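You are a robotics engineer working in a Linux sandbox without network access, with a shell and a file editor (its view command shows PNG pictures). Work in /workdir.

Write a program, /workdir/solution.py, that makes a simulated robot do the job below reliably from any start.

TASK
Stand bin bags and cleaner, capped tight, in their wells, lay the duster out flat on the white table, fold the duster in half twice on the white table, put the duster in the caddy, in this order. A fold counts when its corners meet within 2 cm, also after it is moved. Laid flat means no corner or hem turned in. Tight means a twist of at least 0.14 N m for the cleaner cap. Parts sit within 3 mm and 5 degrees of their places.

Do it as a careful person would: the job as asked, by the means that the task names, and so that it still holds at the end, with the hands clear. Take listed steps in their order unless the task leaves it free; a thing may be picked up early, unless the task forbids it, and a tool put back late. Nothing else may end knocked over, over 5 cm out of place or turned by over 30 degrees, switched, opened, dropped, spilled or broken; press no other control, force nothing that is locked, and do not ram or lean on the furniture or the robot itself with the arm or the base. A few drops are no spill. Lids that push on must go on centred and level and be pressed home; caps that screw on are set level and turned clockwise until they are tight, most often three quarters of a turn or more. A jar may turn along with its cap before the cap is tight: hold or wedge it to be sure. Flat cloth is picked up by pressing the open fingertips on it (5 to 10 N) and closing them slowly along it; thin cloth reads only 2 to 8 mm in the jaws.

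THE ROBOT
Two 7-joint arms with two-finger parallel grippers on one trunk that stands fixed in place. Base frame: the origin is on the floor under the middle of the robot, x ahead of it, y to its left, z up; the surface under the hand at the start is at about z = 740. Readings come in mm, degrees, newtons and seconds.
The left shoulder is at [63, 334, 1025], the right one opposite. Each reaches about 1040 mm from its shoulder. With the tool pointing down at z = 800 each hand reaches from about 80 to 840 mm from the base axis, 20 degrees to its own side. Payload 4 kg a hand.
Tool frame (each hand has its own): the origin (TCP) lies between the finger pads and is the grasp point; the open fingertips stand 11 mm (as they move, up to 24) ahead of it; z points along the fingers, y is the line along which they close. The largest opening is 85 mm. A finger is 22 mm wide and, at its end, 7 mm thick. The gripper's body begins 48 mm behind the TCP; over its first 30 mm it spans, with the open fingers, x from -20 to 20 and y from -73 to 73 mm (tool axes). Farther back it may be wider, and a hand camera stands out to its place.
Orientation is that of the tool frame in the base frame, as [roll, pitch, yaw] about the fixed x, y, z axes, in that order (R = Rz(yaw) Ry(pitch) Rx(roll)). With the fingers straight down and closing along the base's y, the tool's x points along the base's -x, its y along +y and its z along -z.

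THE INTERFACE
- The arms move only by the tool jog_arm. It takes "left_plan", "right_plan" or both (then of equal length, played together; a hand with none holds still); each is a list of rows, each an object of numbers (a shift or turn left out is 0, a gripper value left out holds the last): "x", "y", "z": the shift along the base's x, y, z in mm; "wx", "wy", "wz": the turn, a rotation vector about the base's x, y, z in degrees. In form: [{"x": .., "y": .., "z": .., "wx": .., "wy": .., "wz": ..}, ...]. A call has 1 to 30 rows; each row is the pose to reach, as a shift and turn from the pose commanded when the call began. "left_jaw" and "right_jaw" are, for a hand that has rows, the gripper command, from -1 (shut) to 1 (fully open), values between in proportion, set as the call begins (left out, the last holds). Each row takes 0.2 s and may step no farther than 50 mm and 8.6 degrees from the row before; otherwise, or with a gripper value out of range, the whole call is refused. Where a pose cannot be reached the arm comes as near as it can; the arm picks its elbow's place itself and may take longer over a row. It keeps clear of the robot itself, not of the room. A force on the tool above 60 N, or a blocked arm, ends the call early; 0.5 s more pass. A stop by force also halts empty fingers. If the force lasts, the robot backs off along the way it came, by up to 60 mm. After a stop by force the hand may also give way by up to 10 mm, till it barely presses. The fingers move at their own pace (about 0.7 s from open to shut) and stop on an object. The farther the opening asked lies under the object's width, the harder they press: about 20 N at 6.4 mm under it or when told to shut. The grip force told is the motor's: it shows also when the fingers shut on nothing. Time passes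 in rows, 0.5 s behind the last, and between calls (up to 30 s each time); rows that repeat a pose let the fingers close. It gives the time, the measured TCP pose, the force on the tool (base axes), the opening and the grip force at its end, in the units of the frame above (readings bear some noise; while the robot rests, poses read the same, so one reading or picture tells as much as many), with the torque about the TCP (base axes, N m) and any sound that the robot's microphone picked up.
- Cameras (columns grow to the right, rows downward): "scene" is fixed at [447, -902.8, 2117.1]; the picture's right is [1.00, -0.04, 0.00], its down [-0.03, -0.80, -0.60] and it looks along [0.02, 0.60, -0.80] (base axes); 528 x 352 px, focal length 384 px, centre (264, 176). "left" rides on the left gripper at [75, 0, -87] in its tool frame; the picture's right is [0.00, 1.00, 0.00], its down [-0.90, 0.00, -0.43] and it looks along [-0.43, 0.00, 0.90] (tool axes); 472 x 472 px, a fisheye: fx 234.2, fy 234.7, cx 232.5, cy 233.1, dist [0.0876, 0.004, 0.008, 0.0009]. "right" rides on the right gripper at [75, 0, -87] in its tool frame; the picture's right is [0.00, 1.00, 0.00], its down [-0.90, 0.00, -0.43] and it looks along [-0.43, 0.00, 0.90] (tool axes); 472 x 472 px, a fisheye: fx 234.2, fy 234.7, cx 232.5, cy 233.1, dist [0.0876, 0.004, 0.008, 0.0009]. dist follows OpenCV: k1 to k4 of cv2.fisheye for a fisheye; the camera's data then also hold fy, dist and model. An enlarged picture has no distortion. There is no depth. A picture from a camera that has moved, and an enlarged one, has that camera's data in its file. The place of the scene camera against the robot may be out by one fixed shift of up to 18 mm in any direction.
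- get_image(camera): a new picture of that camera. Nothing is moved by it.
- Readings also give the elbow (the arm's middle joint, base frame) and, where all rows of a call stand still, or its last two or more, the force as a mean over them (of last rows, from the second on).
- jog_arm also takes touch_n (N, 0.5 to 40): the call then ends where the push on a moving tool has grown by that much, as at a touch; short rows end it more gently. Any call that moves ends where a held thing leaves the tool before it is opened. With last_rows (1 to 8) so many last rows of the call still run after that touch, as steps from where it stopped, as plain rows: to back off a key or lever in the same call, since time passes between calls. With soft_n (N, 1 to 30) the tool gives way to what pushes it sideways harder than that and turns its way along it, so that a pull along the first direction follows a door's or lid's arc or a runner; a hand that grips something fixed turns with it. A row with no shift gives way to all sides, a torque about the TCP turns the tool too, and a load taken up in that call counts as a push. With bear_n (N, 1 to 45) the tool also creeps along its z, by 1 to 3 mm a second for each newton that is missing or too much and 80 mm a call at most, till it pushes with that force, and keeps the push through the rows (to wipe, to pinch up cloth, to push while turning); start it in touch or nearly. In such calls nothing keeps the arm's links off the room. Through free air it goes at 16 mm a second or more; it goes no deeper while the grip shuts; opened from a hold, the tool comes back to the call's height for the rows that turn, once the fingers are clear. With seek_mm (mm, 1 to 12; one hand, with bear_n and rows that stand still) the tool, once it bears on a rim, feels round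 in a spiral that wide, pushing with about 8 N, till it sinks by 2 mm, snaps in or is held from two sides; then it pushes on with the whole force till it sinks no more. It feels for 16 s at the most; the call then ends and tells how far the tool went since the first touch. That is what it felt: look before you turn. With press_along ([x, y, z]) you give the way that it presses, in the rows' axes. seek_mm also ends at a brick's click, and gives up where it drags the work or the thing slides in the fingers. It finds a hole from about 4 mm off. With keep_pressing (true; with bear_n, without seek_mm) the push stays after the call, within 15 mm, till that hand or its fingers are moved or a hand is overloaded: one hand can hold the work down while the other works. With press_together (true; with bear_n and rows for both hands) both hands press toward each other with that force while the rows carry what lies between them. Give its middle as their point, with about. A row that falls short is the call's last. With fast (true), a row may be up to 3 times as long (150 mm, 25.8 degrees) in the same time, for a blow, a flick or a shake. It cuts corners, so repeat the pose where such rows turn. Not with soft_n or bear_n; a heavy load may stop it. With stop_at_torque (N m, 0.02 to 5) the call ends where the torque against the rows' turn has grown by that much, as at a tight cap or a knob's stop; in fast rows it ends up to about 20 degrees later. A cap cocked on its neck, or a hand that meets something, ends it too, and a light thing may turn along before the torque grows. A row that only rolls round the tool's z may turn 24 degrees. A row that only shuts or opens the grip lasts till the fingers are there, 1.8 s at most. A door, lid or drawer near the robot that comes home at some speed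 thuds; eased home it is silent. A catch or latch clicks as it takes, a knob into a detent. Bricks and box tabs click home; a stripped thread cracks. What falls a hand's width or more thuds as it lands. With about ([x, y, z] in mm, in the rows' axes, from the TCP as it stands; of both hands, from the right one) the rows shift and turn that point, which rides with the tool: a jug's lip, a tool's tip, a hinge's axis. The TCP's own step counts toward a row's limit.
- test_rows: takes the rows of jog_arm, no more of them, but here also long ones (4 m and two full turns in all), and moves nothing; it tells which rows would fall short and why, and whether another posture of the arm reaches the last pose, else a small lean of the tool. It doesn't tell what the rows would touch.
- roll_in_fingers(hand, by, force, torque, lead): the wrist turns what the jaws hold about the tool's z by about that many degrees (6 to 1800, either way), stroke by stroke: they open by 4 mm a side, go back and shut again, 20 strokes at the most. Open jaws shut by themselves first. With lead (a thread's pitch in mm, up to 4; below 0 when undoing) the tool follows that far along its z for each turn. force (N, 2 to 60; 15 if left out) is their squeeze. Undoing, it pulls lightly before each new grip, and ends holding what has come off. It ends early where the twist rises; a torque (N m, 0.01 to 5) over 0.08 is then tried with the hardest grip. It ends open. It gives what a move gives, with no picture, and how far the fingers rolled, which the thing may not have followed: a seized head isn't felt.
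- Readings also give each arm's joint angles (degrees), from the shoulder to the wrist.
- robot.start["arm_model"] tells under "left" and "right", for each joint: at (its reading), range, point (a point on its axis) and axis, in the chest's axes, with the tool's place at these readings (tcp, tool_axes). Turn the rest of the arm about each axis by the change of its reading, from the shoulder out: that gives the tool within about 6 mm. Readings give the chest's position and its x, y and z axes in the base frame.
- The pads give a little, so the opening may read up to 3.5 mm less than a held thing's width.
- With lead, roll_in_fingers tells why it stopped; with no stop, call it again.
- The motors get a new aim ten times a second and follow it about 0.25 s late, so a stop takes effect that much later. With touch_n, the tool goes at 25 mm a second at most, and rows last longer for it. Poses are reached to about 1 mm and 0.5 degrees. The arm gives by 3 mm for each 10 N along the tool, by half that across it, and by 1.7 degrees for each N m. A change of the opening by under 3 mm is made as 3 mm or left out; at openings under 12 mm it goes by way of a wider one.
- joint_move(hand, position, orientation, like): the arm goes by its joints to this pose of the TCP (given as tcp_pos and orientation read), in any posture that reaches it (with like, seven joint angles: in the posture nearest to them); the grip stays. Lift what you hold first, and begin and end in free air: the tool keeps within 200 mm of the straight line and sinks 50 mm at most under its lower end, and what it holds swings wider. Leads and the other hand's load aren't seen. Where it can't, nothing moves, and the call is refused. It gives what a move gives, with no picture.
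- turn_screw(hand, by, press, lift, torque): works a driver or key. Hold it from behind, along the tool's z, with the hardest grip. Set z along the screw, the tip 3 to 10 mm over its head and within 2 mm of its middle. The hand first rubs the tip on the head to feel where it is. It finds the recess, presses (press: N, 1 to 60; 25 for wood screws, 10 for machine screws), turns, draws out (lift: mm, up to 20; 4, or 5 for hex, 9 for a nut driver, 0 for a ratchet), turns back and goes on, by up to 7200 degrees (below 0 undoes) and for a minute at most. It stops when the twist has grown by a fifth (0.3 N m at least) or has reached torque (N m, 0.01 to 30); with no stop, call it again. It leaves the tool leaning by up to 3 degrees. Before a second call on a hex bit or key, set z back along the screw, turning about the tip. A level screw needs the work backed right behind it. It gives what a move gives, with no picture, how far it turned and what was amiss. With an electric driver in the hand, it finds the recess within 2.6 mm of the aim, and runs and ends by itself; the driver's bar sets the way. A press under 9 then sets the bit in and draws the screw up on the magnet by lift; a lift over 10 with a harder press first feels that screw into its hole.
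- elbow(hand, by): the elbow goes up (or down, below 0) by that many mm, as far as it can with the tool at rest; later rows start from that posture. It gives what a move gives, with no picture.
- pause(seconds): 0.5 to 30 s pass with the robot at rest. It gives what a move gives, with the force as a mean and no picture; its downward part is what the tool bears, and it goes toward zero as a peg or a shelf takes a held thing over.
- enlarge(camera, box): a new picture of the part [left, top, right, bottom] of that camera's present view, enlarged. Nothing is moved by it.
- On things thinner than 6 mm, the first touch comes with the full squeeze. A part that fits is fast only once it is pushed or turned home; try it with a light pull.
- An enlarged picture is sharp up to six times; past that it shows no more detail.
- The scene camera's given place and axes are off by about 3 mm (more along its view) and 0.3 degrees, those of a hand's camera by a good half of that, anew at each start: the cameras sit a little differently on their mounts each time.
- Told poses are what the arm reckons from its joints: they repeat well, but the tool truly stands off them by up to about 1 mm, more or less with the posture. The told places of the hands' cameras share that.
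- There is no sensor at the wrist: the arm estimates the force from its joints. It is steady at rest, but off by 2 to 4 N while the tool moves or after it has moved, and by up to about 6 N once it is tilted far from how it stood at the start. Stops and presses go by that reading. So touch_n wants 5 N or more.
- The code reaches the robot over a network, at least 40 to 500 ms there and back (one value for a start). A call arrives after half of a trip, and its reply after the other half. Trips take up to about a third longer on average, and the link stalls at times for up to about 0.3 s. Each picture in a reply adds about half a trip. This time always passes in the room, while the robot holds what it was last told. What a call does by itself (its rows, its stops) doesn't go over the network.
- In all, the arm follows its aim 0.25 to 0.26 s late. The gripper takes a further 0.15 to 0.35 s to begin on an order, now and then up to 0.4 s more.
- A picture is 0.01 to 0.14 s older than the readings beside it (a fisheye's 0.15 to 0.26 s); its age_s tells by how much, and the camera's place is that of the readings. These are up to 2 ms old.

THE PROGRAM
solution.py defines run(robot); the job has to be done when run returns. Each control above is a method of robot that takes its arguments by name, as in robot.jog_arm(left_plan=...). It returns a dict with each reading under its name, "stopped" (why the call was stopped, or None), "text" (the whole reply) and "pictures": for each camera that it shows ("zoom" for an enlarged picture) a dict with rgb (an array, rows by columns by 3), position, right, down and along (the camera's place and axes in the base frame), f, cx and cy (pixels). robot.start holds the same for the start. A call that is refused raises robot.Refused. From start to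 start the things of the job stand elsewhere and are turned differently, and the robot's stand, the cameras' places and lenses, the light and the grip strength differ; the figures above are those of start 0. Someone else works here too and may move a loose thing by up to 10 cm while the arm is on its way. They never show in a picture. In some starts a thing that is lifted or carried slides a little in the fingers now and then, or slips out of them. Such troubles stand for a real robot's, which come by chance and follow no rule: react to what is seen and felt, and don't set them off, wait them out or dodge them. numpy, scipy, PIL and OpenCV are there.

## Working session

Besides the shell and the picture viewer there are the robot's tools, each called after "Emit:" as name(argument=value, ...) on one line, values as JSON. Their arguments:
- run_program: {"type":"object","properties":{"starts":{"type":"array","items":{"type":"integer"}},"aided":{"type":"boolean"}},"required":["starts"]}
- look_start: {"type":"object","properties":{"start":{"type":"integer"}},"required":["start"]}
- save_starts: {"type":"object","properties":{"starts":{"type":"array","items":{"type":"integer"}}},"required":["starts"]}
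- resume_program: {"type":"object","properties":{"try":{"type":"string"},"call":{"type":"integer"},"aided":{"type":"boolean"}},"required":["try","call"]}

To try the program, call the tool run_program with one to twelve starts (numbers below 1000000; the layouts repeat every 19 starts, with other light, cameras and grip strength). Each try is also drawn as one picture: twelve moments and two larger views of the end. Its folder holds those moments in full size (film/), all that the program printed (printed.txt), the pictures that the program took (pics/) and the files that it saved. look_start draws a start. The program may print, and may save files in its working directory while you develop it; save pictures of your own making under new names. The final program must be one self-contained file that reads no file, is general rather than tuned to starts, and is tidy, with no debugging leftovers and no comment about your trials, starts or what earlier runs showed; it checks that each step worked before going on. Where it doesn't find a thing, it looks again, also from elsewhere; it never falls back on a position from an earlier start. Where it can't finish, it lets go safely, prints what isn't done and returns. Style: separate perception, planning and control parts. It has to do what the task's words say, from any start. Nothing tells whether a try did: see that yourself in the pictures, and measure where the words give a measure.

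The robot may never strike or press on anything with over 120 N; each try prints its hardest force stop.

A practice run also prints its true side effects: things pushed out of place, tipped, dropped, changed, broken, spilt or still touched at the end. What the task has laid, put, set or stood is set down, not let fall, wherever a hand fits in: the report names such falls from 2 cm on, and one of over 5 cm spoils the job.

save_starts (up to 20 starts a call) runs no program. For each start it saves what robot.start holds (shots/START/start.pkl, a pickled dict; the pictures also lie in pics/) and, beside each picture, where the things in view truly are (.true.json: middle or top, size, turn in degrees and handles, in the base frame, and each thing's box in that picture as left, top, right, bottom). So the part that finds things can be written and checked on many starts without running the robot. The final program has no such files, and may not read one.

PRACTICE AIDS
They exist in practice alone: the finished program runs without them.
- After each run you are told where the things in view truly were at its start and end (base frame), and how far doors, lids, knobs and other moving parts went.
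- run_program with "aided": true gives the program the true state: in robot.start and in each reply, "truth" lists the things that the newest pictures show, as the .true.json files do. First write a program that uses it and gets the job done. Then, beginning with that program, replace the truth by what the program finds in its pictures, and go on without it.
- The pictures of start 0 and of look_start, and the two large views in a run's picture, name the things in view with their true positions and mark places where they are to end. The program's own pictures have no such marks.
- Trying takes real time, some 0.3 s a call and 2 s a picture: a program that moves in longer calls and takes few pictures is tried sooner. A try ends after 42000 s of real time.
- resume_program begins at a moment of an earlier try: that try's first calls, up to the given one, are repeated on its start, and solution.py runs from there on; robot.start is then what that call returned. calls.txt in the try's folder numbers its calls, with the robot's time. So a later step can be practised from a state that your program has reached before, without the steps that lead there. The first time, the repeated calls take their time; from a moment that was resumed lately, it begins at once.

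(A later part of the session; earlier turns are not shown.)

View /workdir/tmp/lefts.png

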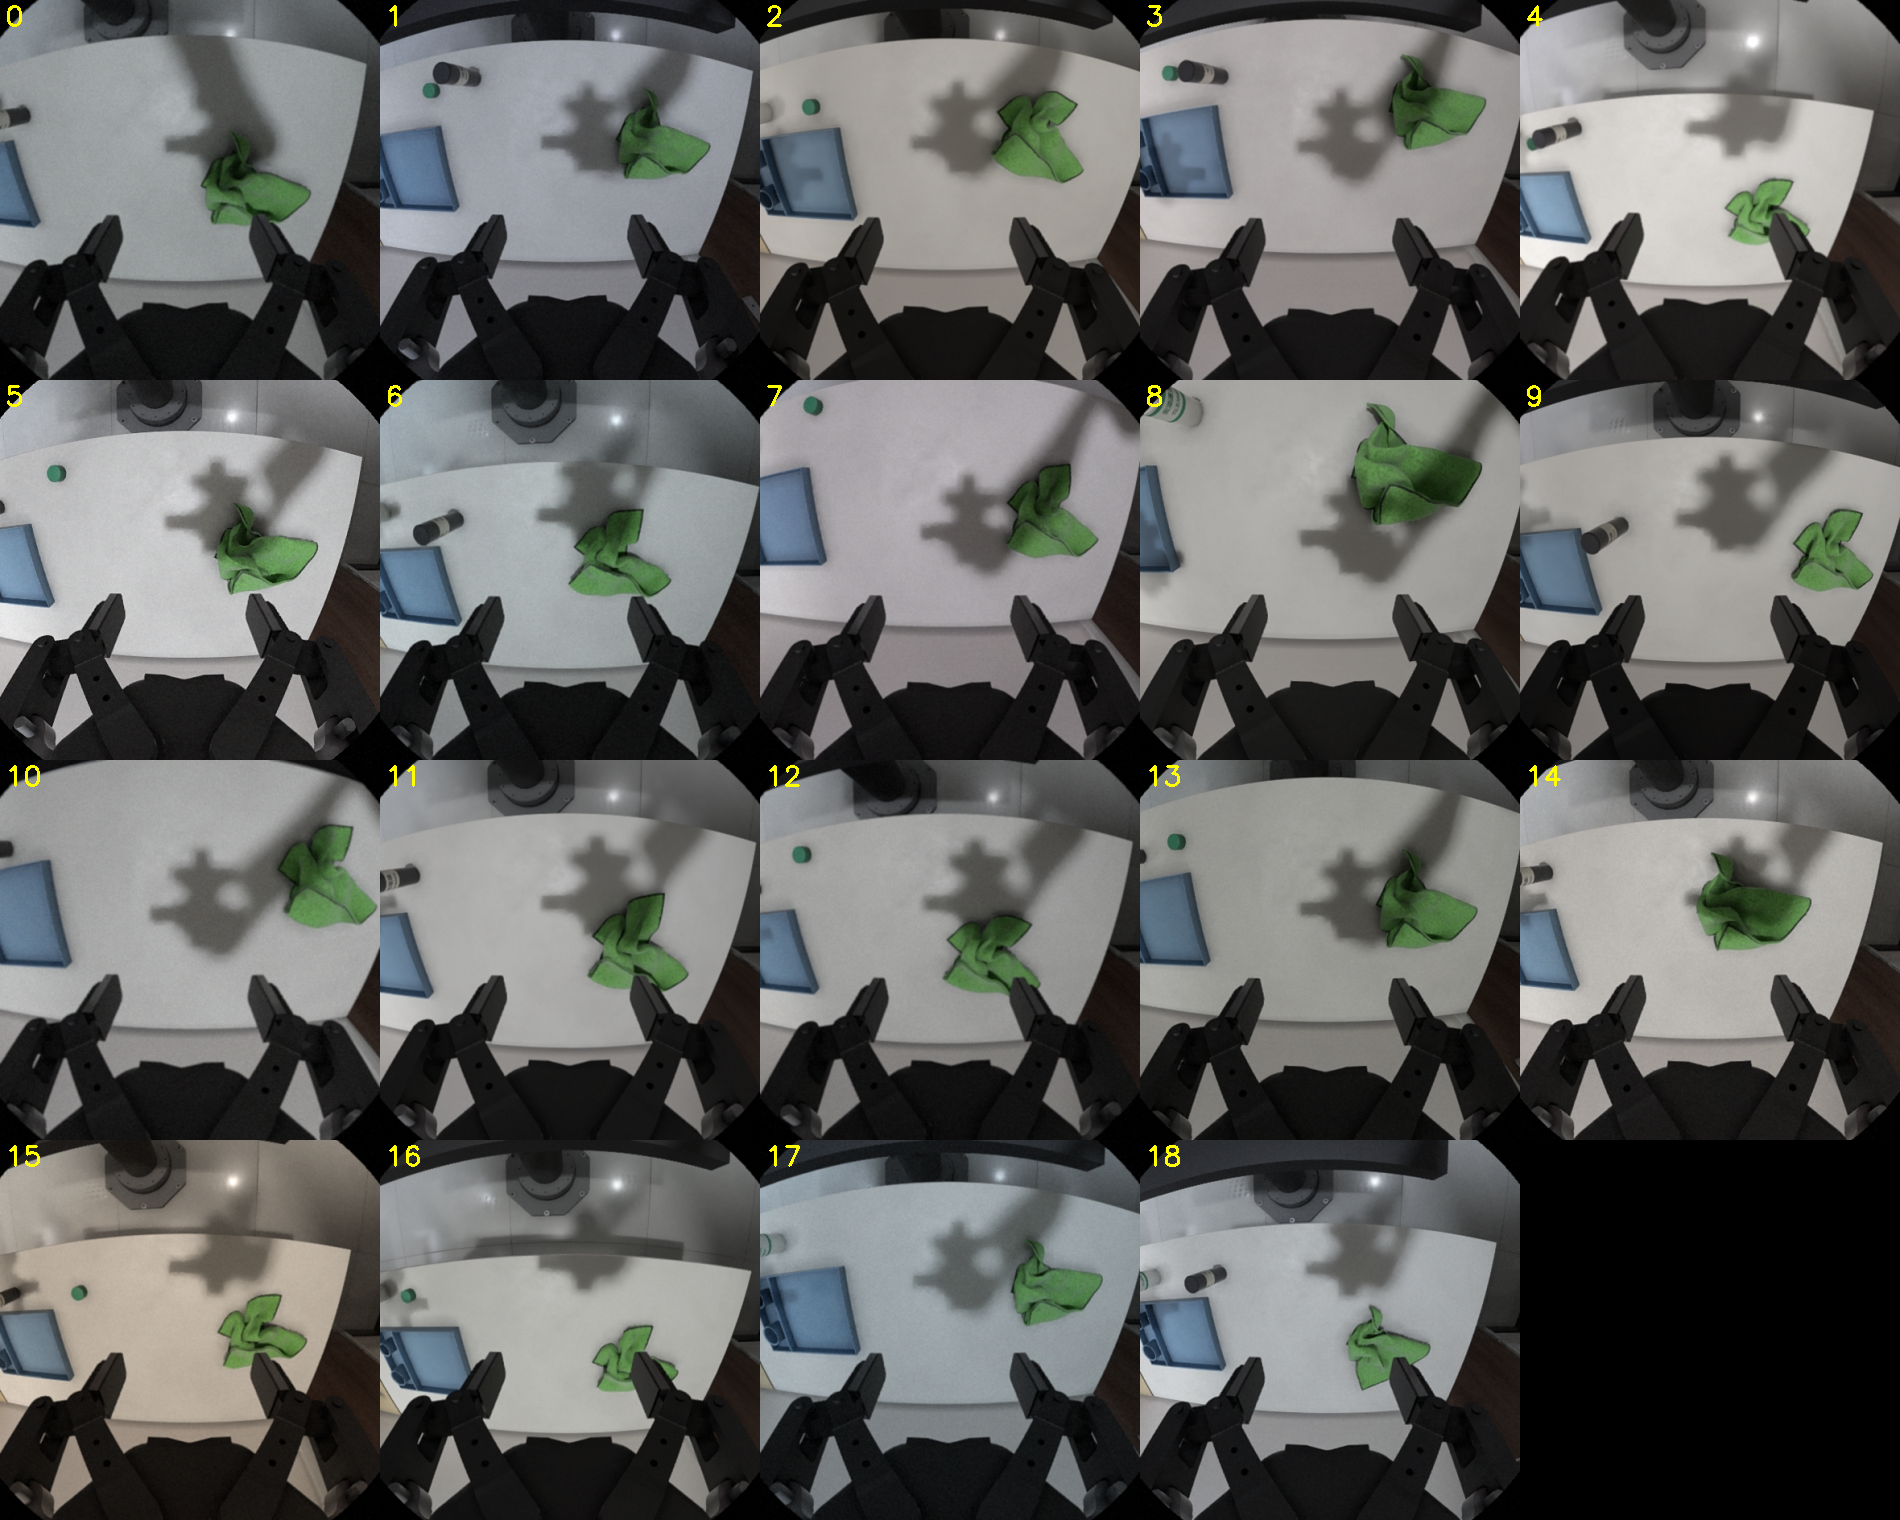

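View /workdir/tmp/rights.png

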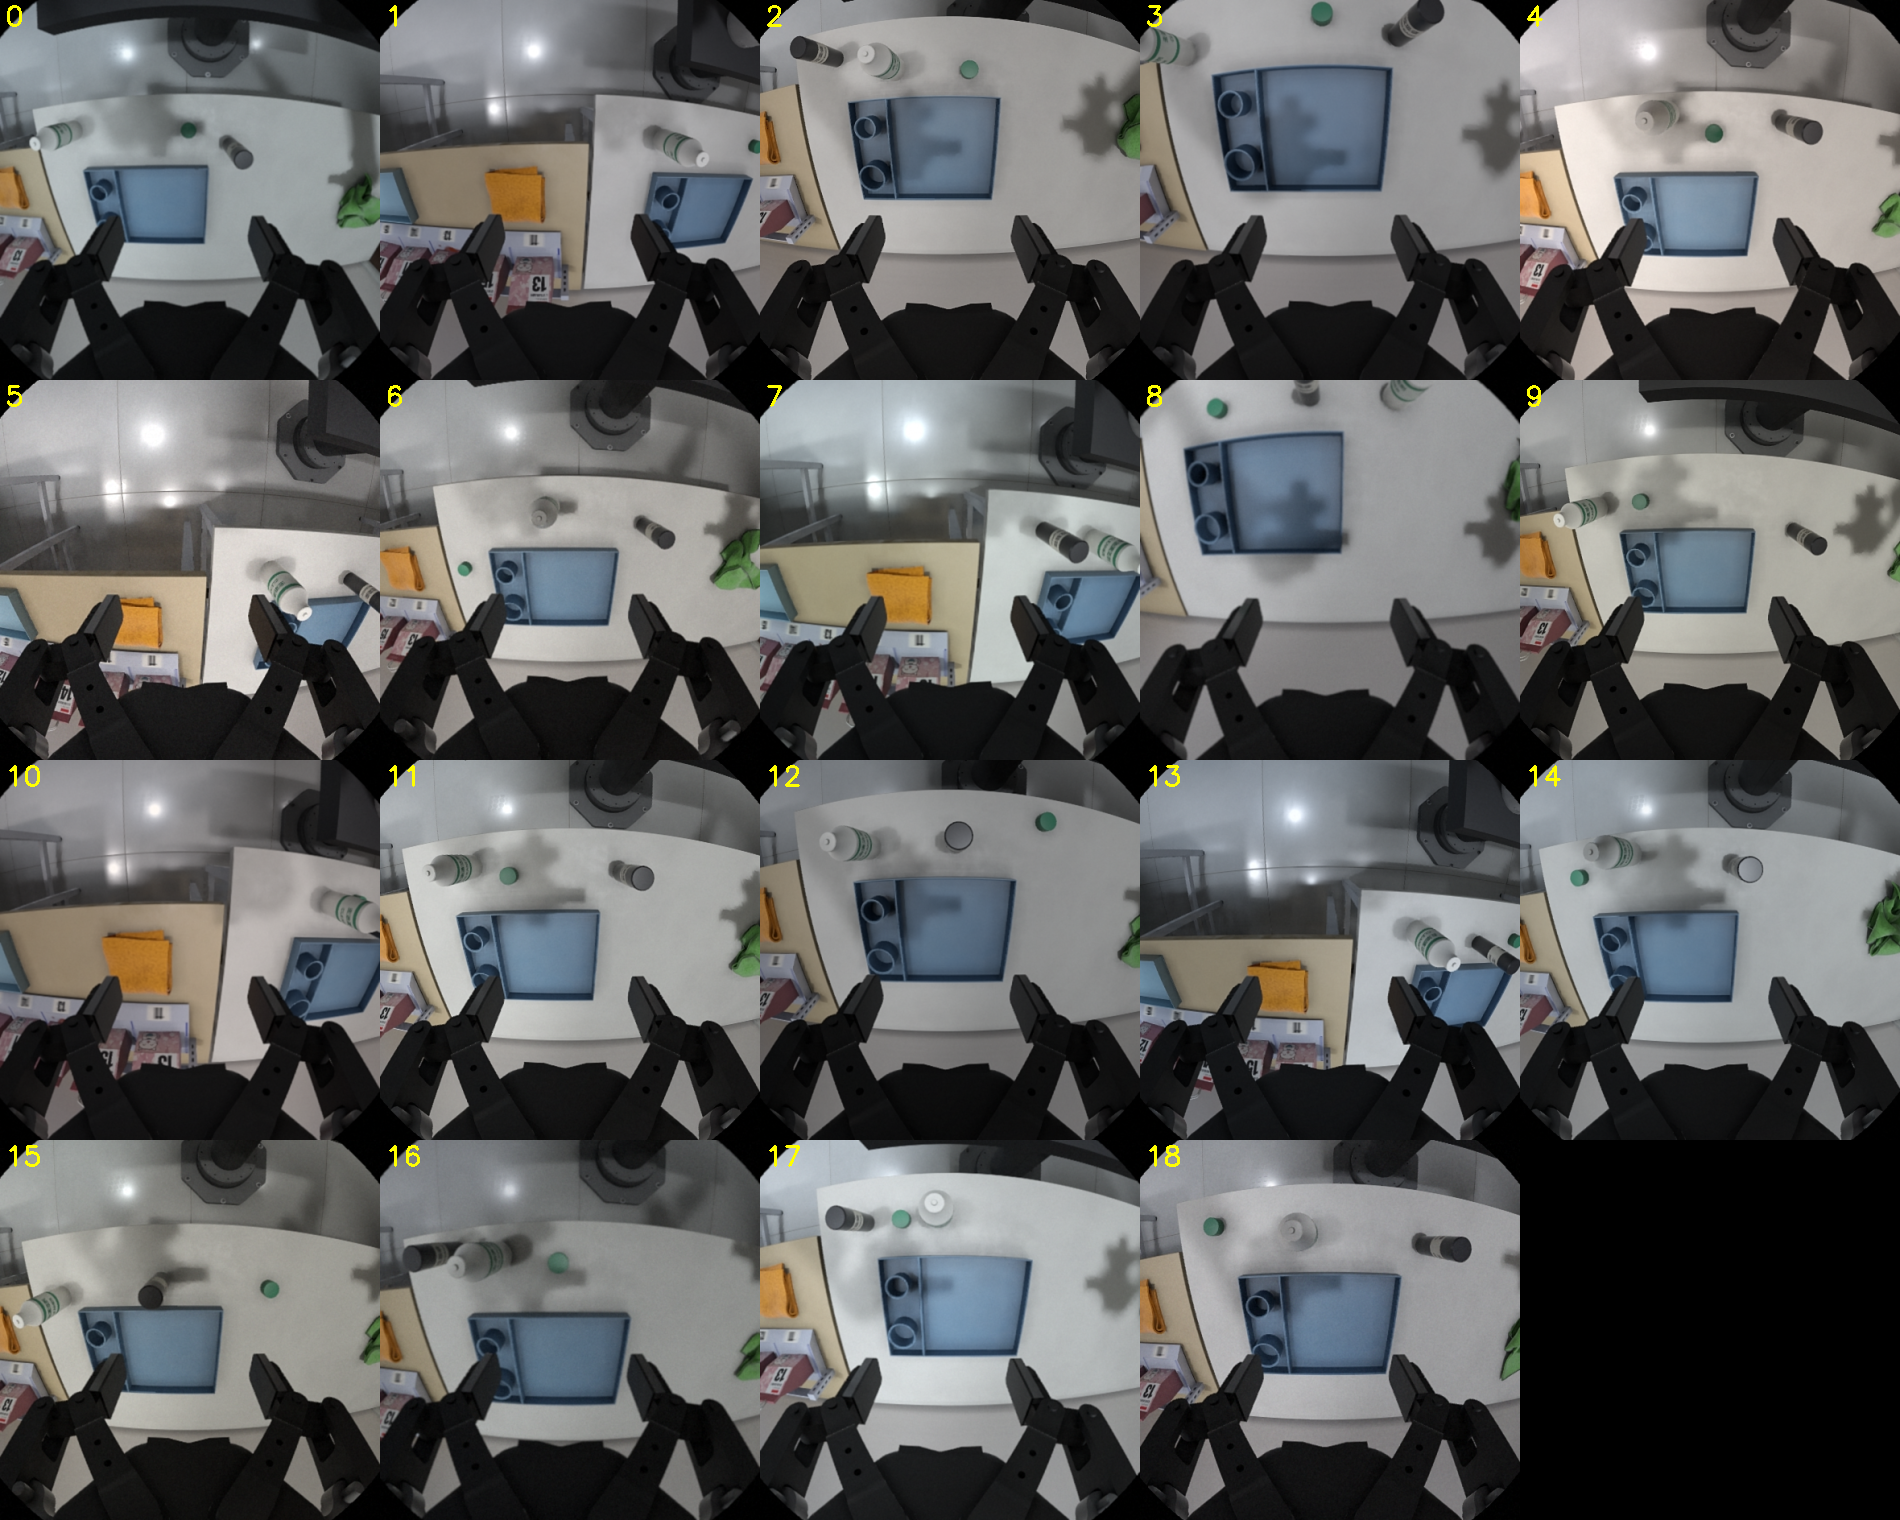

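```bash
cd /workdir; cat > solution.py <<'EOF'
import os, time, sys
import numpy as np
def run(robot):
    print(os.getcwd(), os.listdir('.'), os.path.exists('/workdir/tmp'))
    print([a for a in dir(robot) if not a.startswith('_')])
    print(robot.start.get('truth'))
    t=time.time()
    r=robot.jog_arm(left_plan=[{"x":20*k,"y":25*k,"z":-10*k} for k in range(1,5)], right_plan=[{"x":10*k,"y":-30*k,"z":-10*k} for k in range(1,5)])
    print(time.time()-t, r.keys(), r['pictures'].keys()); print(r['text']); print(r.get('truth'))
    t=time.time()
    r=robot.get_image(camera='left')
    print(time.time()-t, r.keys(), r['pictures'].keys()); print(r['text']); print(r.get('truth'))
    t=time.time()
    r=robot.enlarge(camera='left',box=[130,60,340,270])
    print(time.time()-t, r.keys(), r['pictures'].keys()); print(r['text']); print({k:(v if k!='rgb' else v.shape) for k,v in r['pictures']['zoom'].items()})
    r=robot.enlarge(camera='left',box=[200,120,280,200])
    print({k:(v if k!='rgb' else v.shape) for k,v in r['pictures']['zoom'].items()})
    r=robot.enlarge(camera='left',box=[60,60,400,260])
    print({k:(v if k!='rgb' else v.shape) for k,v in r['pictures']['zoom'].items()})
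    r=robot.get_image(camera='right')
    r=robot.enlarge(camera='right',box=[60,60,400,300])
    r=robot.enlarge(camera='right',box=[60,90,180,210])
    r=robot.enlarge(camera='scene',box=[240,180,360,320])
    print({k:(v if k!='rgb' else v.shape) for k,v in r['pictures']['zoom'].items()})
    t=time.time()
    r=robot.test_rows(left_plan=[{"x":200,"z":-200},{"x":400,"z":-200}])
    print(time.time()-t, r)
    t=time.time()
    r=robot.pause(seconds=5)
    print(time.time()-t, r)
EOF
```

```text
(no output)
```

Emit:
run_program(starts=[0], aided=true)

```text
start 0: the program ran to its end; ended at 9 s after 11 calls; force stops 0; side effects: none; picture: runs/002_start0/film.png
truly, at the start (base frame, mm): cleaner bottle middle [416.0, -391.0, 810.0], turned 164.0 degrees; bin bag roll middle [462.0, -21.0, 800.0], turned -177.0 degrees; cleaner cap middle [428.0, -115.0, 750.0], turned 123.0 degrees; duster middle [631.0, 435.0, 761.0], its own corners [[515.0, 393.0, 761.0], [624.0, 345.0, 748.0], [640.0, 396.0, 794.0], [670.0, 582.0, 743.0]], 31% lying open; white table top [640.0, 90.0, 740.0], turned -90.0 degrees; caddy top [620.0, -180.0, 744.0], turned -90.0 degrees; caddy middle [620.0, -220.0, 762.0], turned -90.0 degrees
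truly, at the end (base frame, mm): cleaner bottle middle [416.0, -391.0, 810.0], turned 164.0 degrees; bin bag roll middle [462.0, -21.0, 800.0], turned -177.0 degrees; cleaner cap middle [428.0, -115.0, 750.0], turned 123.0 degrees; duster middle [631.0, 435.0, 761.0], its own corners [[515.0, 393.0, 761.0], [624.0, 345.0, 748.0], [640.0, 396.0, 794.0], [670.0, 582.0, 743.0]], 31% lying open; white table top [640.0, 90.0, 740.0], turned -90.0 degrees; caddy top [620.0, -180.0, 744.0], turned -90.0 degrees; caddy middle [620.0, -220.0, 762.0], turned -90.0 degrees
.08]\nleft_opening: 85.1\nleft_grip_force: 0.0\nleft_joint angles: [16.5, 46.3, 55.4, 68.0, -36.8, 82.9, -146.3]\nleft_elbow: [357.0, 250.0, 1311.9]\nright_tcp_pos: [484.3, -238.2, 1036.1]\nright_orientation: [-180.0, 0.0, 180.0]\nright_wrist_force: [0.7, 1.1, 0.0]\nright_mean force: [0.59, 1.01, -0.12]\nright_ft_torque: [-0.07, 0.09, -0.02]\nright_opening: 85.1\nright_grip_force: 0.1\nright_joint angles: [-7.0, 20.3, -27.2, 85.9, 9.4, 76.1, 159.1]\nright_elbow: [200.9, -354.0, 1420.0]\nchest position: [-0.0, 0.2, 1024.6]\nchest axes: [[1.0, 0.0, 0.0], [0.0, 1.0, 0.0], [0.0, 0.0, 1.0]]', 't': 9.2, 'left_tcp_pos': [620.2, 418.8, 960.1], 'left_orientation': [-180.0, 0.1, 180.0], 'left_wrist_force': [0.8, -1.0, 0.6], 'left_mean force': [0.79, -0.95, 0.61], 'left_ft_torque': [0.12, 0.09, 0.08], 'left_opening': 85.1, 'left_grip_force': 0.0, 'left_joint angles': [16.5, 46.3, 55.4, 68.0, -36.8, 82.9, -146.3], 'left_elbow': [357.0, 250.0, 1311.9], 'right_tcp_pos': [484.3, -238.2, 1036.1], 'right_orientation': [-180.0, 0.0, 180.0], 'right_wrist_force': [0.7, 1.1, 0.0], 'right_mean force': [0.59, 1.01, -0.12], 'right_ft_torque': [-0.07, 0.09, -0.02], 'right_opening': 85.1, 'right_grip_force': 0.1, 'right_joint angles':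 [-7.0, 20.3, -27.2, 85.9, 9.4, 76.1, 159.1], 'right_elbow': [200.9, -354.0, 1420.0], 'chest position': [-0.0, 0.2, 1024.6], 'chest axes': [[1.0, 0.0, 0.0], [0.0, 1.0, 0.0], [0.0, 0.0, 1.0]], 'truth': [{'name': 'cleaner bottle', 'centre': [416.0, -391.0, 810.0], 'size': [50.0, 50.0, 140.0], 'yaw': 164.0, 'tilt': 0, 'foot_top_z': [740.0, 880.0]}, {'name': 'bin bag roll', 'centre': [462.0, -21.0, 800.0], 'size': [36.0, 36.0, 120.0], 'yaw': -177.0, 'tilt': 0, 'foot_top_z': [740.0, 860.0]}, {'name': 'cleaner cap', 'centre': [428.0, -115.0, 750.0], 'size': [34.0, 34.0, 21.0], 'yaw': 123.0, 'tilt': 0, 'foot_top_z': [740.0, 761.0]}, {'name': 'duster', 'centre': [631.0, 435.0, 761.0], 'corners': [[515.0, 393.0, 761.0], [697.0, 369.0, 753.0], [690.0, 542.0, 769.0], [634.0, 586.0, 746.0]], 'top_z': 802.0, 'own_corners': [[515.0, 393.0, 761.0], [624.0, 345.0, 748.0], [640.0, 396.0, 794.0], [670.0, 582.0, 743.0]], 'lies_open': 0.31}, {'name': 'white table', 'top': [640.0, 90.0, 740.0], 'size': [1180.0, 560.0], 'yaw': -90.0}, {'name': 'caddy', 'top': [620.0, -180.0, 744.0], 'size': [214.0, 214.0], 'yaw': -90.0}, {'name': 'caddy', 'centre': [620.0, -220.0, 762.0], 'size': [300.0, 220.0, 45.0], 'yaw': -90.0, 'tilt': 0, 'foot_top_z': [740.0, 785.0]}], 'pictures': {}}
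```

```bash
cd /workdir; ls -R runs/002_start0; cat runs/002_start0/calls.txt | cut -c1-300; cut -c1-700 runs/002_start0/printed.txt
```

```text
runs/002_start0:
calls.txt
film
film.png
pics
printed.txt
solution.py

runs/002_start0/film:
00_0s.png
01_0s.png
02_0s.png
03_9s.png
04_9s.png
05_9s.png
06_9s.png
07_9s.png
08_9s.png
09_9s.png
10_9s.png
11_9s.png

runs/002_start0/pics:
000_left.json
000_left.png
000_right.json
000_right.png
000_scene.json
000_scene.png
002_left.json
002_left.png
003_zoom.json
003_zoom.png
004_zoom.json
004_zoom.png
005_zoom.json
005_zoom.png
006_right.json
006_right.png
007_zoom.json
007_zoom.png
008_zoom.json
008_zoom.png
009_zoom.json
009_zoom.png
1 1.6 s jog_arm
2 1.7 s get_image
3 1.9 s enlarge
4 2.2 s enlarge
5 2.4 s enlarge
6 2.7 s get_image
7 2.9 s enlarge
8 3.1 s enlarge
9 3.3 s enlarge
10 3.6 s test_rows
11 9.2 s pause
/workdir/runs/002_start0 ['.link', 'solution.py', 'printed.txt', 'pics'] True
['Refused', 'start']
[{'name': 'cleaner bottle', 'centre': [416.0, -391.0, 810.0], 'size': [50.0, 50.0, 140.0], 'yaw': 164.0, 'tilt': 0, 'foot_top_z': [740.0, 880.0]}, {'name': 'bin bag roll', 'centre': [462.0, -21.0, 800.0], 'size': [36.0, 36.0, 120.0], 'yaw': -177.0, 'tilt': 0, 'foot_top_z': [740.0, 860.0]}, {'name': 'cleaner cap', 'centre': [428.0, -115.0, 750.0], 'size': [34.0, 34.0, 21.0], 'yaw': 123.0, 'tilt': 0, 'foot_top_z': [740.0, 761.0]}, {'name': 'duster', 'centre': [631.0, 435.0, 761.0], 'corners': [[515.0, 393.0, 761.0], [697.0, 369.0, 753.0], [690.0, 542.0, 769.0], [634.0, 586.0, 746.0]], 'top_z': 802.0, 'own_corners': [[515.0, 393.0, 761.0], [624.0, 345.0, 748.0], [640.0, 396.0, 794.0], [670.0, 5
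1.8557121753692627 dict_keys(['stopped', 'text', 't', 'left_tcp_pos', 'left_orientation', 'left_wrist_force', 'left_ft_torque', 'left_opening', 'left_grip_force', 'left_joint angles', 'left_elbow', 'right_tcp_pos', 'right_orientation', 'right_wrist_force', 'right_ft_torque', 'right_opening', 'right_grip_force', 'right_joint angles', 'right_elbow', "left joints allow a turn about the tool's z of", "right joints allow a turn about the tool's z of", 'chest position', 'chest axes', 'truth', 'pictures']) dict_keys([])
t: 1.6
left_tcp_pos: [620.2, 419.5, 960.1]
left_orientation: [-180.0, 0.0, 180.0]
left_wrist_force: [0.8, -0.7, 0.5]
left_ft_torque: [0.11, 0.03, 0.08]
left_opening: 85.1
left_grip_force: 0.0
left_joint angles: [16.4, 46.4, 55.3, 67.8, -36.8, 83.1, -146.3]
left_elbow: [358.0, 251.0, 1311.0]
right_tcp_pos: [484.3, -238.6, 1035.9]
right_orientation: [179.9, 0.0, 180.0]
right_wrist_force: [0.6, 1.1, -0.1]
right_ft_torque: [-0.09, 0.08, -0.03]
right_opening: 85.1
right_grip_force: 0.0
right_joint angles: [-7.1, 20.3, -27.1, 85.9, 9.3, 76.1, 159.2]
right_elbow: [202.1, -353.9, 1420.1]
left joints allow a turn about the tool's z of: [360.0, -40.0]
right joints allow a turn about the tool's z of: [360.0, -20.0]
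chest position: [-0.0, 0.2, 1024.6]
chest axes: [[1.0, 0.0, 0.0], [0.0, 1.0, 0.0], [0.0, 0.0, 1.0]]
[{'name': 'cleaner bottle', 'centre': [416.0, -391.0, 810.0], 'size': [50.0, 50.0, 140.0], 'yaw': 164.0, 'tilt': 0, 'foot_top_z': [740.0, 880.0]}, {'name': 'bin bag roll', 'centre': [462.0, -21.0, 800.0], 'size': [36.0, 36.0, 120.0], 'yaw': -177.0, 'tilt': 0, 'foot_top_z': [740.0, 860.0]}, {'name': 'cleaner cap', 'centre': [428.0, -115.0, 750.0], 'size': [34.0, 34.0, 21.0], 'yaw': 123.0, 'tilt': 0, 'foot_top_z': [740.0, 761.0]}, {'name': 'duster', 'centre': [631.0, 435.0, 761.0], 'corners': [[515.0, 393.0, 761.0], [697.0, 369.0, 753.0], [690.0, 542.0, 769.0], [634.0, 586.0, 746.0]], 'top_z': 802.0, 'own_corners': [[515.0, 393.0, 761.0], [624.0, 345.0, 748.0], [640.0, 396.0, 794.0], [670.0, 5
1.0793383121490479 dict_keys(['stopped', 'text', 'taken', 'truth', 'pictures']) dict_keys(['left'])
taken
[{'name': 'cleaner bottle', 'centre': [416.0, -391.0, 810.0], 'size': [50.0, 50.0, 140.0], 'yaw': 164.0, 'tilt': 0, 'foot_top_z': [740.0, 880.0]}, {'name': 'bin bag roll', 'centre': [462.0, -21.0, 800.0], 'size': [36.0, 36.0, 120.0], 'yaw': -177.0, 'tilt': 0, 'foot_top_z': [740.0, 860.0]}, {'name': 'cleaner cap', 'centre': [428.0, -115.0, 750.0], 'size': [34.0, 34.0, 21.0], 'yaw': 123.0, 'tilt': 0, 'foot_top_z': [740.0, 761.0]}, {'name': 'duster', 'centre': [631.0, 435.0, 761.0], 'corners': [[515.0, 393.0, 761.0], [697.0, 369.0, 753.0], [690.0, 542.0, 769.0], [634.0, 586.0, 746.0]], 'top_z': 802.0, 'own_corners': [[515.0, 393.0, 761.0], [624.0, 345.0, 748.0], [640.0, 396.0, 794.0], [670.0, 5
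0.8280336856842041 dict_keys(['stopped', 'text', '1.84 times; it has an f, cx and cy of its own', 'truth', 'pictures']) dict_keys(['zoom'])
1.84 times; it has an f, cx and cy of its own
{'position': array([ 544.3,  418.1, 1047.5]), 'right': array([-0.    ,  1.    ,  0.0011]), 'down': array([ 9.021e-01, -4.000e-04,  4.314e-01]), 'along': array([ 0.4314,  0.001 , -0.9021]), 'f': 430.1, 'cx': 229.5, 'cy': 394.5, 'age_s': 0.212, 'rgb': (472, 472, 3)}
{'position': array([ 544.2,  418. , 1047.6]), 'right': array([-1.0e-04,  1.0e+00,  1.1e-03]), 'down': array([ 9.021e-01, -3.000e-04,  4.315e-01]), 'along': array([ 0.4315,  0.001 , -0.9021]), 'f': 1259.4, 'cx': 192.1, 'cy': 650.5, 'age_s': 0.21, 'rgb': (472, 472, 3)}
{'position': array([ 544.2,  418. , 1047.6]), 'right': array([-2.e-04,  1.e+00,  1.e-03]), 'down': array([ 9.021e-01, -2.000e-04,  4.316e-01]), 'along': array([ 0.4316,  0.001 , -0.9021]), 'f': 240.4, 'cx': 240.4, 'cy': 340.3, 'age_s': 0.184, 'rgb': (472, 472, 3)}
{'position': array([ 447. , -902.8, 2117.1]), 'right': array([ 0.9992, -0.0409,  0.    ]), 'down': array([-0.0326, -0.7961, -0.6043]), 'along': array([ 0.0247,  0.6038, -0.7968]), 'f': 965.7, 'cx': 173.5, 'cy': -10.1, 'age_s': 0.024, 'rgb': (352, 528, 3)}
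0.7364695072174072 {'stopped': None, 'text': 'left hand would fall short: row 1, 2 (row 1: joint 4 at its end (1 is at the shoulder); short by 47.0 mm and 0.0 degrees; no clear posture reaches the last pose from here)', 'left hand would fall short': 'row 1, 2 (row 1: joint 4 at its end (1 is at the shoulder); short by 47.0 mm and 0.0 degrees; no clear posture reaches the last pose from here)', 'truth': [{'name': 'cleaner bottle', 'centre': [416.0, -391.0, 810.0], 'size': [50.0, 50.0, 140.0], 'yaw': 164.0, 'tilt': 0, 'foot_top_z': [740.0, 880.0]}, {'name': 'bin bag roll', 'centre': [462.0, -21.0, 800.0], 'size': [36.0, 36.0, 120.0], 'yaw': -177.0, 'tilt': 0, 'foot_top_z': [740.0, 860.0]}, {'n
9.030498027801514 {'stopped': None, 'text': 't: 9.2\nleft_tcp_pos: [620.2, 418.8, 960.1]\nleft_orientation: [-180.0, 0.1, 180.0]\nleft_wrist_force: [0.8, -1.0, 0.6]\nleft_mean force: [0.79, -0.95, 0.61]\nleft_ft_torque: [0.12, 0.09, 0.08]\nleft_opening: 85.1\nleft_grip_force: 0.0\nleft_joint angles: [16.5, 46.3, 55.4, 68.0, -36.8, 82.9, -146.3]\nleft_elbow: [357.0, 250.0, 1311.9]\nright_tcp_pos: [484.3, -238.2, 1036.1]\nright_orientation: [-180.0, 0.0, 180.0]\nright_wrist_force: [0.7, 1.1, 0.0]\nright_mean force: [0.59, 1.01, -0.12]\nright_ft_torque: [-0.07, 0.09, -0.02]\nright_opening: 85.1\nright_grip_force: 0.1\nright_joint angles: [-7.0, 20.3, -27.2, 85.9, 9.4, 76.1, 159.1]\nright_elbow:
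```

View /workdir/runs/002_start0/film.png

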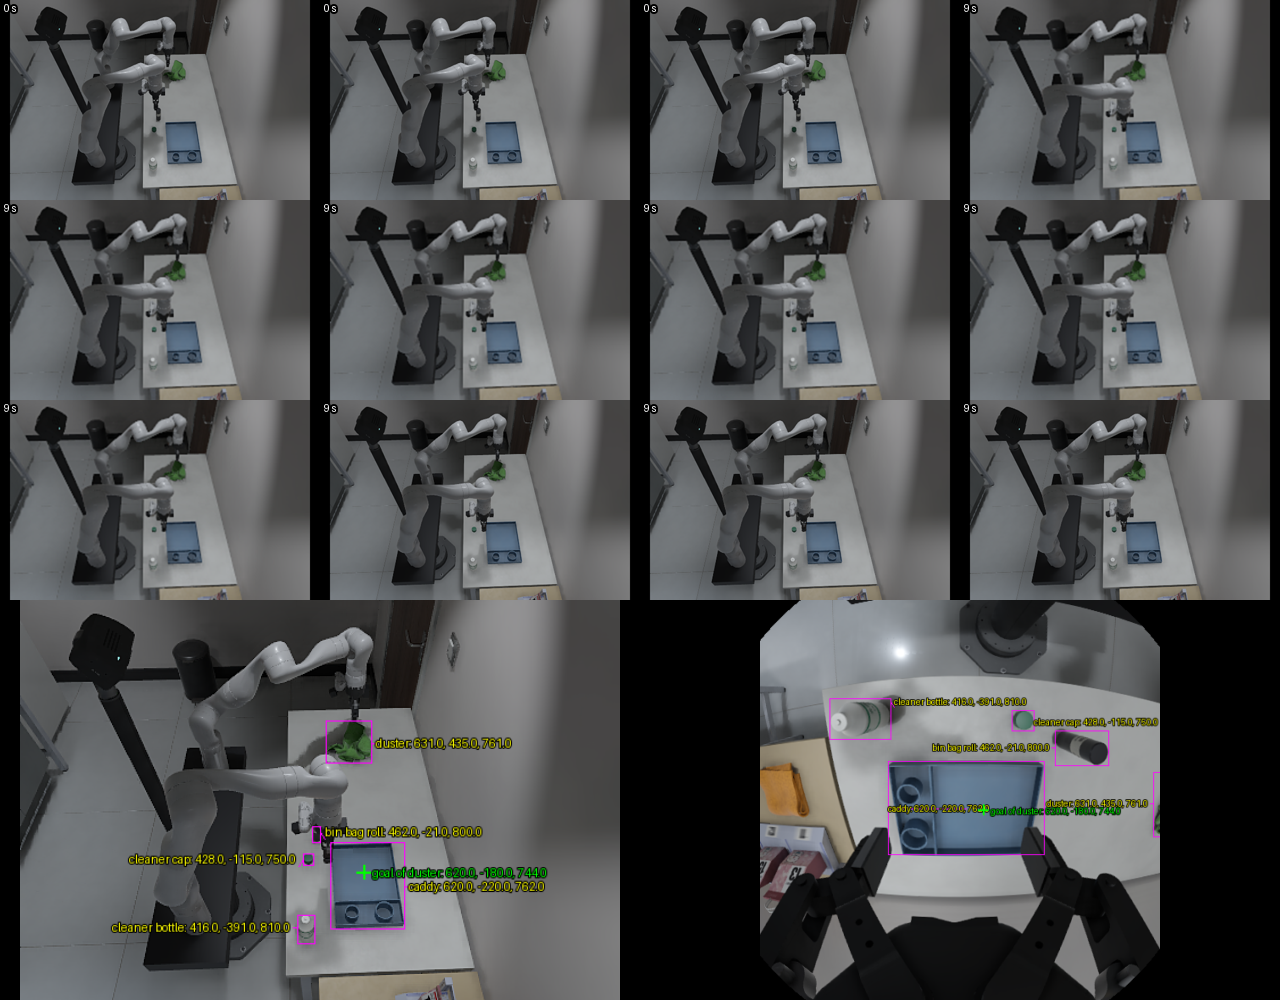

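```bash
cd /workdir; cat > mont.py <<'EOF'
import sys, cv2, numpy as np, glob, os
def mont(files, out, cols=3, size=None):
    ims=[]
    for f in files:
        im=cv2.imread(f)
        if im is None: continue
        if size:
            s=size/max(im.shape[:2]); im=cv2.resize(im,None,fx=s,fy=s,interpolation=cv2.INTER_AREA if s<1 else cv2.INTER_CUBIC)
        cv2.putText(im,os.path.basename(f)[:-4],(4,14),0,0.45,(0,255,255),1); ims.append(im)
    H=max(i.shape[0] for i in ims); W=max(i.shape[1] for i in ims)
    ims=[cv2.copyMakeBorder(i,0,H-i.shape[0],0,W-i.shape[1],cv2.BORDER_CONSTANT) for i in ims]
    cols=min(cols,len(ims))
    while len(ims)%cols: ims.append(np.zeros_like(ims[0]))
    cv2.imwrite(out,np.vstack([np.hstack(ims[j:j+cols]) for j in range(0,len(ims),cols)]))
if __name__=='__main__':
    mont(sys.argv[4:], sys.argv[1], int(sys.argv[2]), int(sys.argv[3]) or None)
EOF
python3 mont.py tmp/m.png 3 0 runs/002_start0/pics/00{2_left,3_zoom,4_zoom,7_zoom,8_zoom,9_zoom}.png
```

```text
(no output)
```

View /workdir/tmp/m.png

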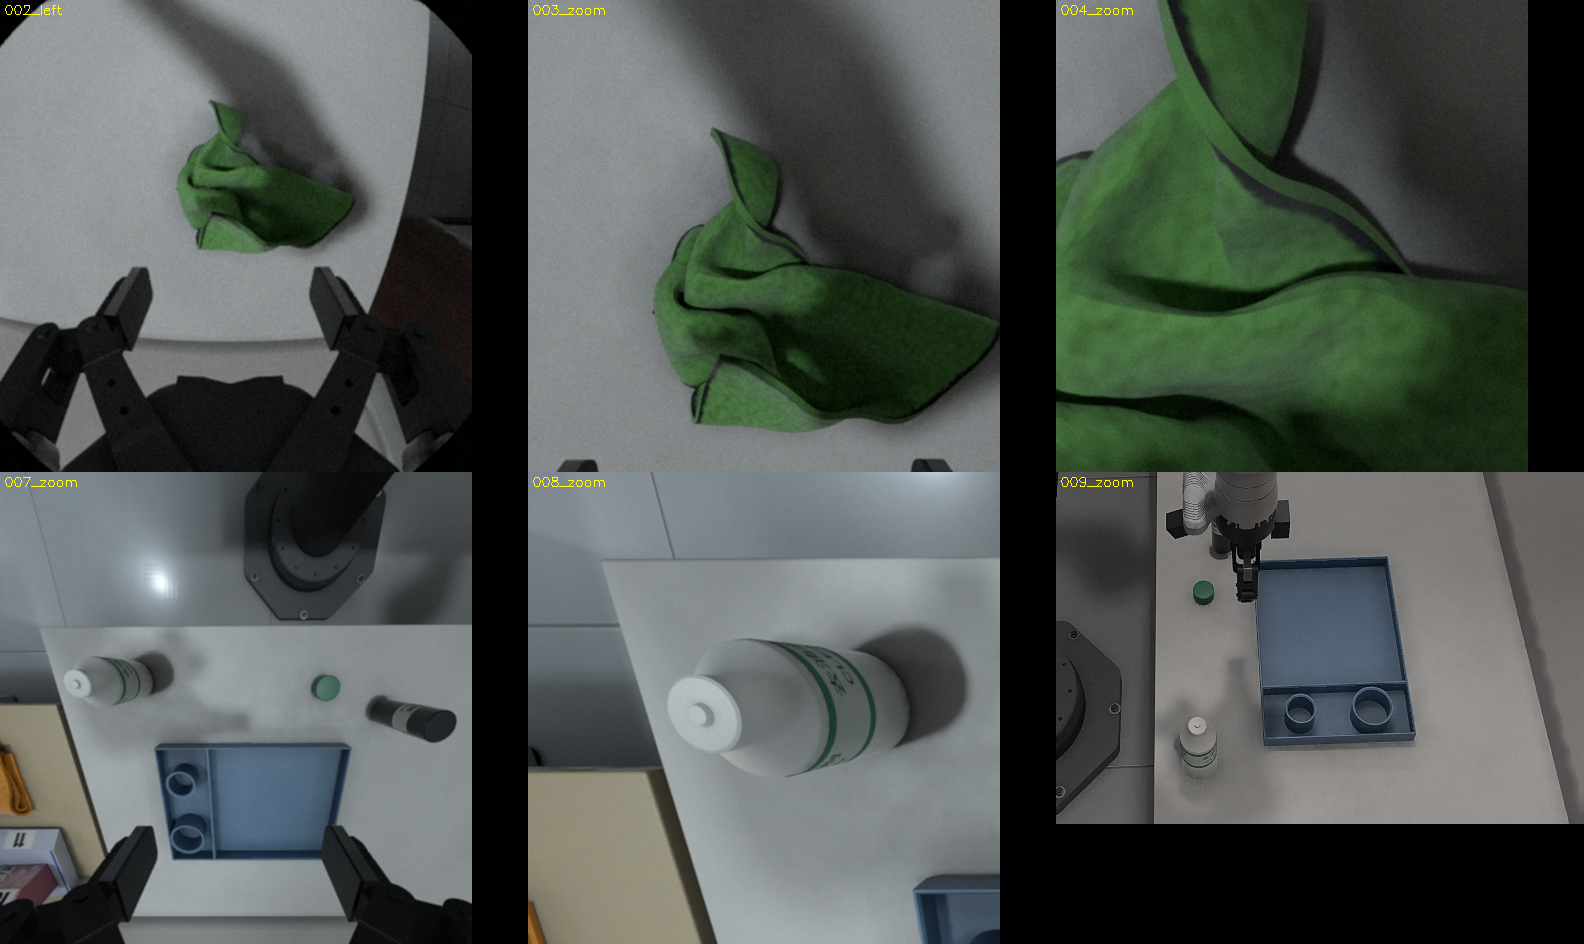

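```bash
mkdir -p /workdir/dev; cd /workdir; cat > dev/lib.py <<'EOF'
import time, math
import numpy as np, cv2
from scipy.spatial.transform import Rotation as Rot
R0=np.diag([-1.,1.,-1.])
def rv(v): return Rot.from_rotvec(np.radians(v)).as_matrix()
def rz(a): return rv([0,0,a])
def down(yaw=0., lean=0., toward=0.):
    """fingers down; tips lean by `lean` deg toward azimuth `toward`"""
    t=np.radians(toward)
    return rv(lean*np.array([np.sin(t),-np.cos(t),0]))@rz(yaw)@R0
def jaw(mm): return float(np.clip(mm/42.5-1,-1,1))
def A(*x): return np.array(x,float)
class Bot:
    def __init__(s,robot):
        s.r=robot; s.st=dict(robot.start); s.t0=time.time(); s.n=0
    def upd(s,r):
        s.st.update({k:v for k,v in r.items() if k!='pictures'}); return r
    def call(s,name,**k):
        s.n+=1
        return s.upd(getattr(s.r,name)(**k))
    def p(s,h): return np.array(s.st[h+'_tcp_pos'],float)
    def R(s,h): return Rot.from_euler('xyz',s.st[h+'_orientation'],degrees=True).as_matrix()
    def truth(s,name):
        L=[t for t in s.st.get('truth',[]) if t['name']==name]
        return L[-1] if L else None
    def log(s,msg=''):
        o=f"[{s.n} t={s.st['t']:.1f} real={time.time()-s.t0:.0f}] {msg}"
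        for h in ('left','right'):
            o+=f"\n    {h[0]} p={s.st[h+'_tcp_pos']} o={s.st[h+'_orientation']} f={s.st[h+'_wrist_force']} open={s.st[h+'_opening']} g={s.st[h+'_grip_force']} j={[round(a) for a in s.st[h+'_joint angles']]}"
        if s.st.get('stopped'): o+='\n    STOPPED '+str(s.st['stopped'])
        extra=[l for l in s.st['text'].split('\n') if not l.startswith(('left_','right_','t:','chest','left joints','right joints'))]
        if extra: o+='\n    '+' | '.join(extra)
        d=s.truth('duster')
        if d: o+=f"\n    duster {d['own_corners']} open={d['lies_open']} top={d['top_z']}".replace('.0,',',').replace('.0]',']')
        print(o,flush=True)
    def path(s,left=None,right=None,step=45.,turn=8.,hold=0,**opt):
        """left/right: list of (p,R) waypoints (None keeps)"""
        W={h:w for h,w in (('left',left),('right',right)) if w is not None}
        n=max(len(w) for w in W.values())
        cur={h:(s.p(h),s.R(h)) for h in W}; rows={h:[] for h in W}
        for i in range(n):
            tg={}
            for h,w in W.items():
                p,R=w[i] if i<len(w) else cur[h]
                tg[h]=(cur[h][0] if p is None else np.array(p,float),cur[h][1] if R is None else R)
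            dv={h:Rot.from_matrix(tg[h][1]@cur[h][1].T).as_rotvec(degrees=True) for h in W}
            st=step[i] if isinstance(step,(list,tuple)) else step
            k=max(1,*[math.ceil(max(np.linalg.norm(tg[h][0]-cur[h][0])/st,np.linalg.norm(dv[h])/turn)) for h in W])
            for h in W:
                for j in range(1,k+1):
                    rows[h].append((cur[h][0]+(tg[h][0]-cur[h][0])*j/k, rv(dv[h]*j/k)@cur[h][1]))
            cur=tg
        for h in W: rows[h]+= [rows[h][-1]]*hold
        N=len(next(iter(rows.values()))); base={h:(s.p(h),s.R(h)) for h in W}
        for a in range(0,N,30):
            k=dict(opt)
            for h in W:
                k[h+'_plan']=[row(p-base[h][0],Rot.from_matrix(R@base[h][1].T).as_rotvec(degrees=True)) for p,R in rows[h][a:a+30]]
                base[h]=rows[h][min(a+30,N)-1]
            r=s.call('jog_arm',**k)
            if r['stopped']: break
        return r
    def go(s,h,p=None,R=None,open=None,**k):
        if open is not None: k[h+'_jaw']=jaw(open)
        return s.path(**{h:[(p,R)]},**k)
    def rel(s,h,d,**k): return s.go(h,s.p(h)+np.array(d,float),**k)
    def still(s,hs,n,open=None,**k):
        for h in ([hs] if isinstance(hs,str) else hs):
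            k[h+'_plan']=[{'x':0}]*n
            if open is not None: k[h+'_jaw']=jaw(open)
        return s.call('jog_arm',**k)
    def img(s,c): return s.call('get_image',camera=c)['pictures'][c]
    def zoom(s,c,box): return s.call('enlarge',camera=c,box=[int(b) for b in box])['pictures']['zoom']
    def zoom_at(s,c,P,rad):
        cam=s.r.start['pictures'].get(c) if c=='scene' else None
        if c=='scene':
            cam=cam or s.scene()
        else:
            R=s.R(c); cam=dict(position=s.p(c)+R@A(75,0,-87),right=R@A(0,1,0),down=R@A(-.9026,0,-.4305),along=R@A(-.4305,0,.9026),f=234.2,cx=232.5,cy=233.1,dist=[.0876,.004,.008,.0009],model='fisheye')
        u=project(cam,np.array([P],float))[0]; d=np.linalg.norm(np.array(P)-cam['position']); w=cam['f']*rad/d
        W,H=(528,352) if c=='scene' else (472,472)
        return s.zoom(c,[max(0,u[0]-w*W/H),max(0,u[1]-w),min(W,u[0]+w*W/H),min(H,u[1]+w)])
    def scene(s):
        if not hasattr(s,'_sc'): s._sc=s.img('scene')
        return s._sc
def row(d,w): return dict(zip(('x','y','z','wx','wy','wz'),[round(float(a),3) for a in (*d,*w)]))
def project(cam,P):
    Q=(np.asarray(P,float)-cam['position'])@np.array([cam['right'],cam['down'],cam['along']]).T
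    if cam.get('model')=='fisheye':
        r=np.hypot(Q[...,0],Q[...,1])+1e-9; th=np.arctan2(r,Q[...,2]); k=cam['dist']
        s=th*(1+k[0]*th**2+k[1]*th**4+k[2]*th**6+k[3]*th**8)/r
    else: s=1/Q[...,2]
    return np.stack([cam['cx']+cam['f']*Q[...,0]*s,cam['cy']+cam.get('fy',cam['f'])*Q[...,1]*s],-1)
EOF
cat > solution.py <<'EOF'
import sys; sys.path.insert(0,'/workdir/dev')
from lib import *
def run(robot):
    b=Bot(robot)
    d=b.truth('duster'); c=np.array(d['own_corners'][3]); m=np.array(d['centre'])
    u=(m-c); u[2]=0; u/=np.linalg.norm(u)
    az=np.degrees(np.arctan2(u[1],u[0])); print('az',az)
    yaw=(az-90+135)%180-135-0   # close along u
    if yaw>10: yaw-=180
    print('yaw',yaw)
    g=c+u*15; g[2]=800
    # right hand looks sideways toward +y
    Rr=down(-90,50,90)
    b.path(left=[(g+A(0,0,100),down(yaw)),(g,None)],right=[(A(380,-300,1080),down(-45)),(A(450,-100,1000),Rr)],left_jaw=jaw(50)); b.log('above')
    b.img('left'); b.img('right')
    b.go('left',A(g[0],g[1],770)); 
    b.go('left',A(g[0],g[1],755),step=3,touch_n=5); b.log('touch')
    b.still('left',5,bear_n=7); b.log('bear')
    b.img('left')
    for o in (35,20,0):
        b.still('left',3,open=o,bear_n=7); b.log('close')
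        b.img('left')
    b.rel('left',(0,0,60),step=20); b.log('lift'); b.img('left'); b.zoom_at('scene',g,200)
    b.go('left',A(500,300,1000),down(-90),step=40); b.log('lift'); b.img('right'); b.zoom_at('scene',(500,300,900),300)
    b.go('left',A(500,250,1220),step=40); b.log('lift'); b.img('right'); b.zoom_at('scene',(500,250,1000),300); b.img('left')
    b.call('pause',seconds=2); b.log('p'); b.img('right')
EOF
```

```text
(no output)
```

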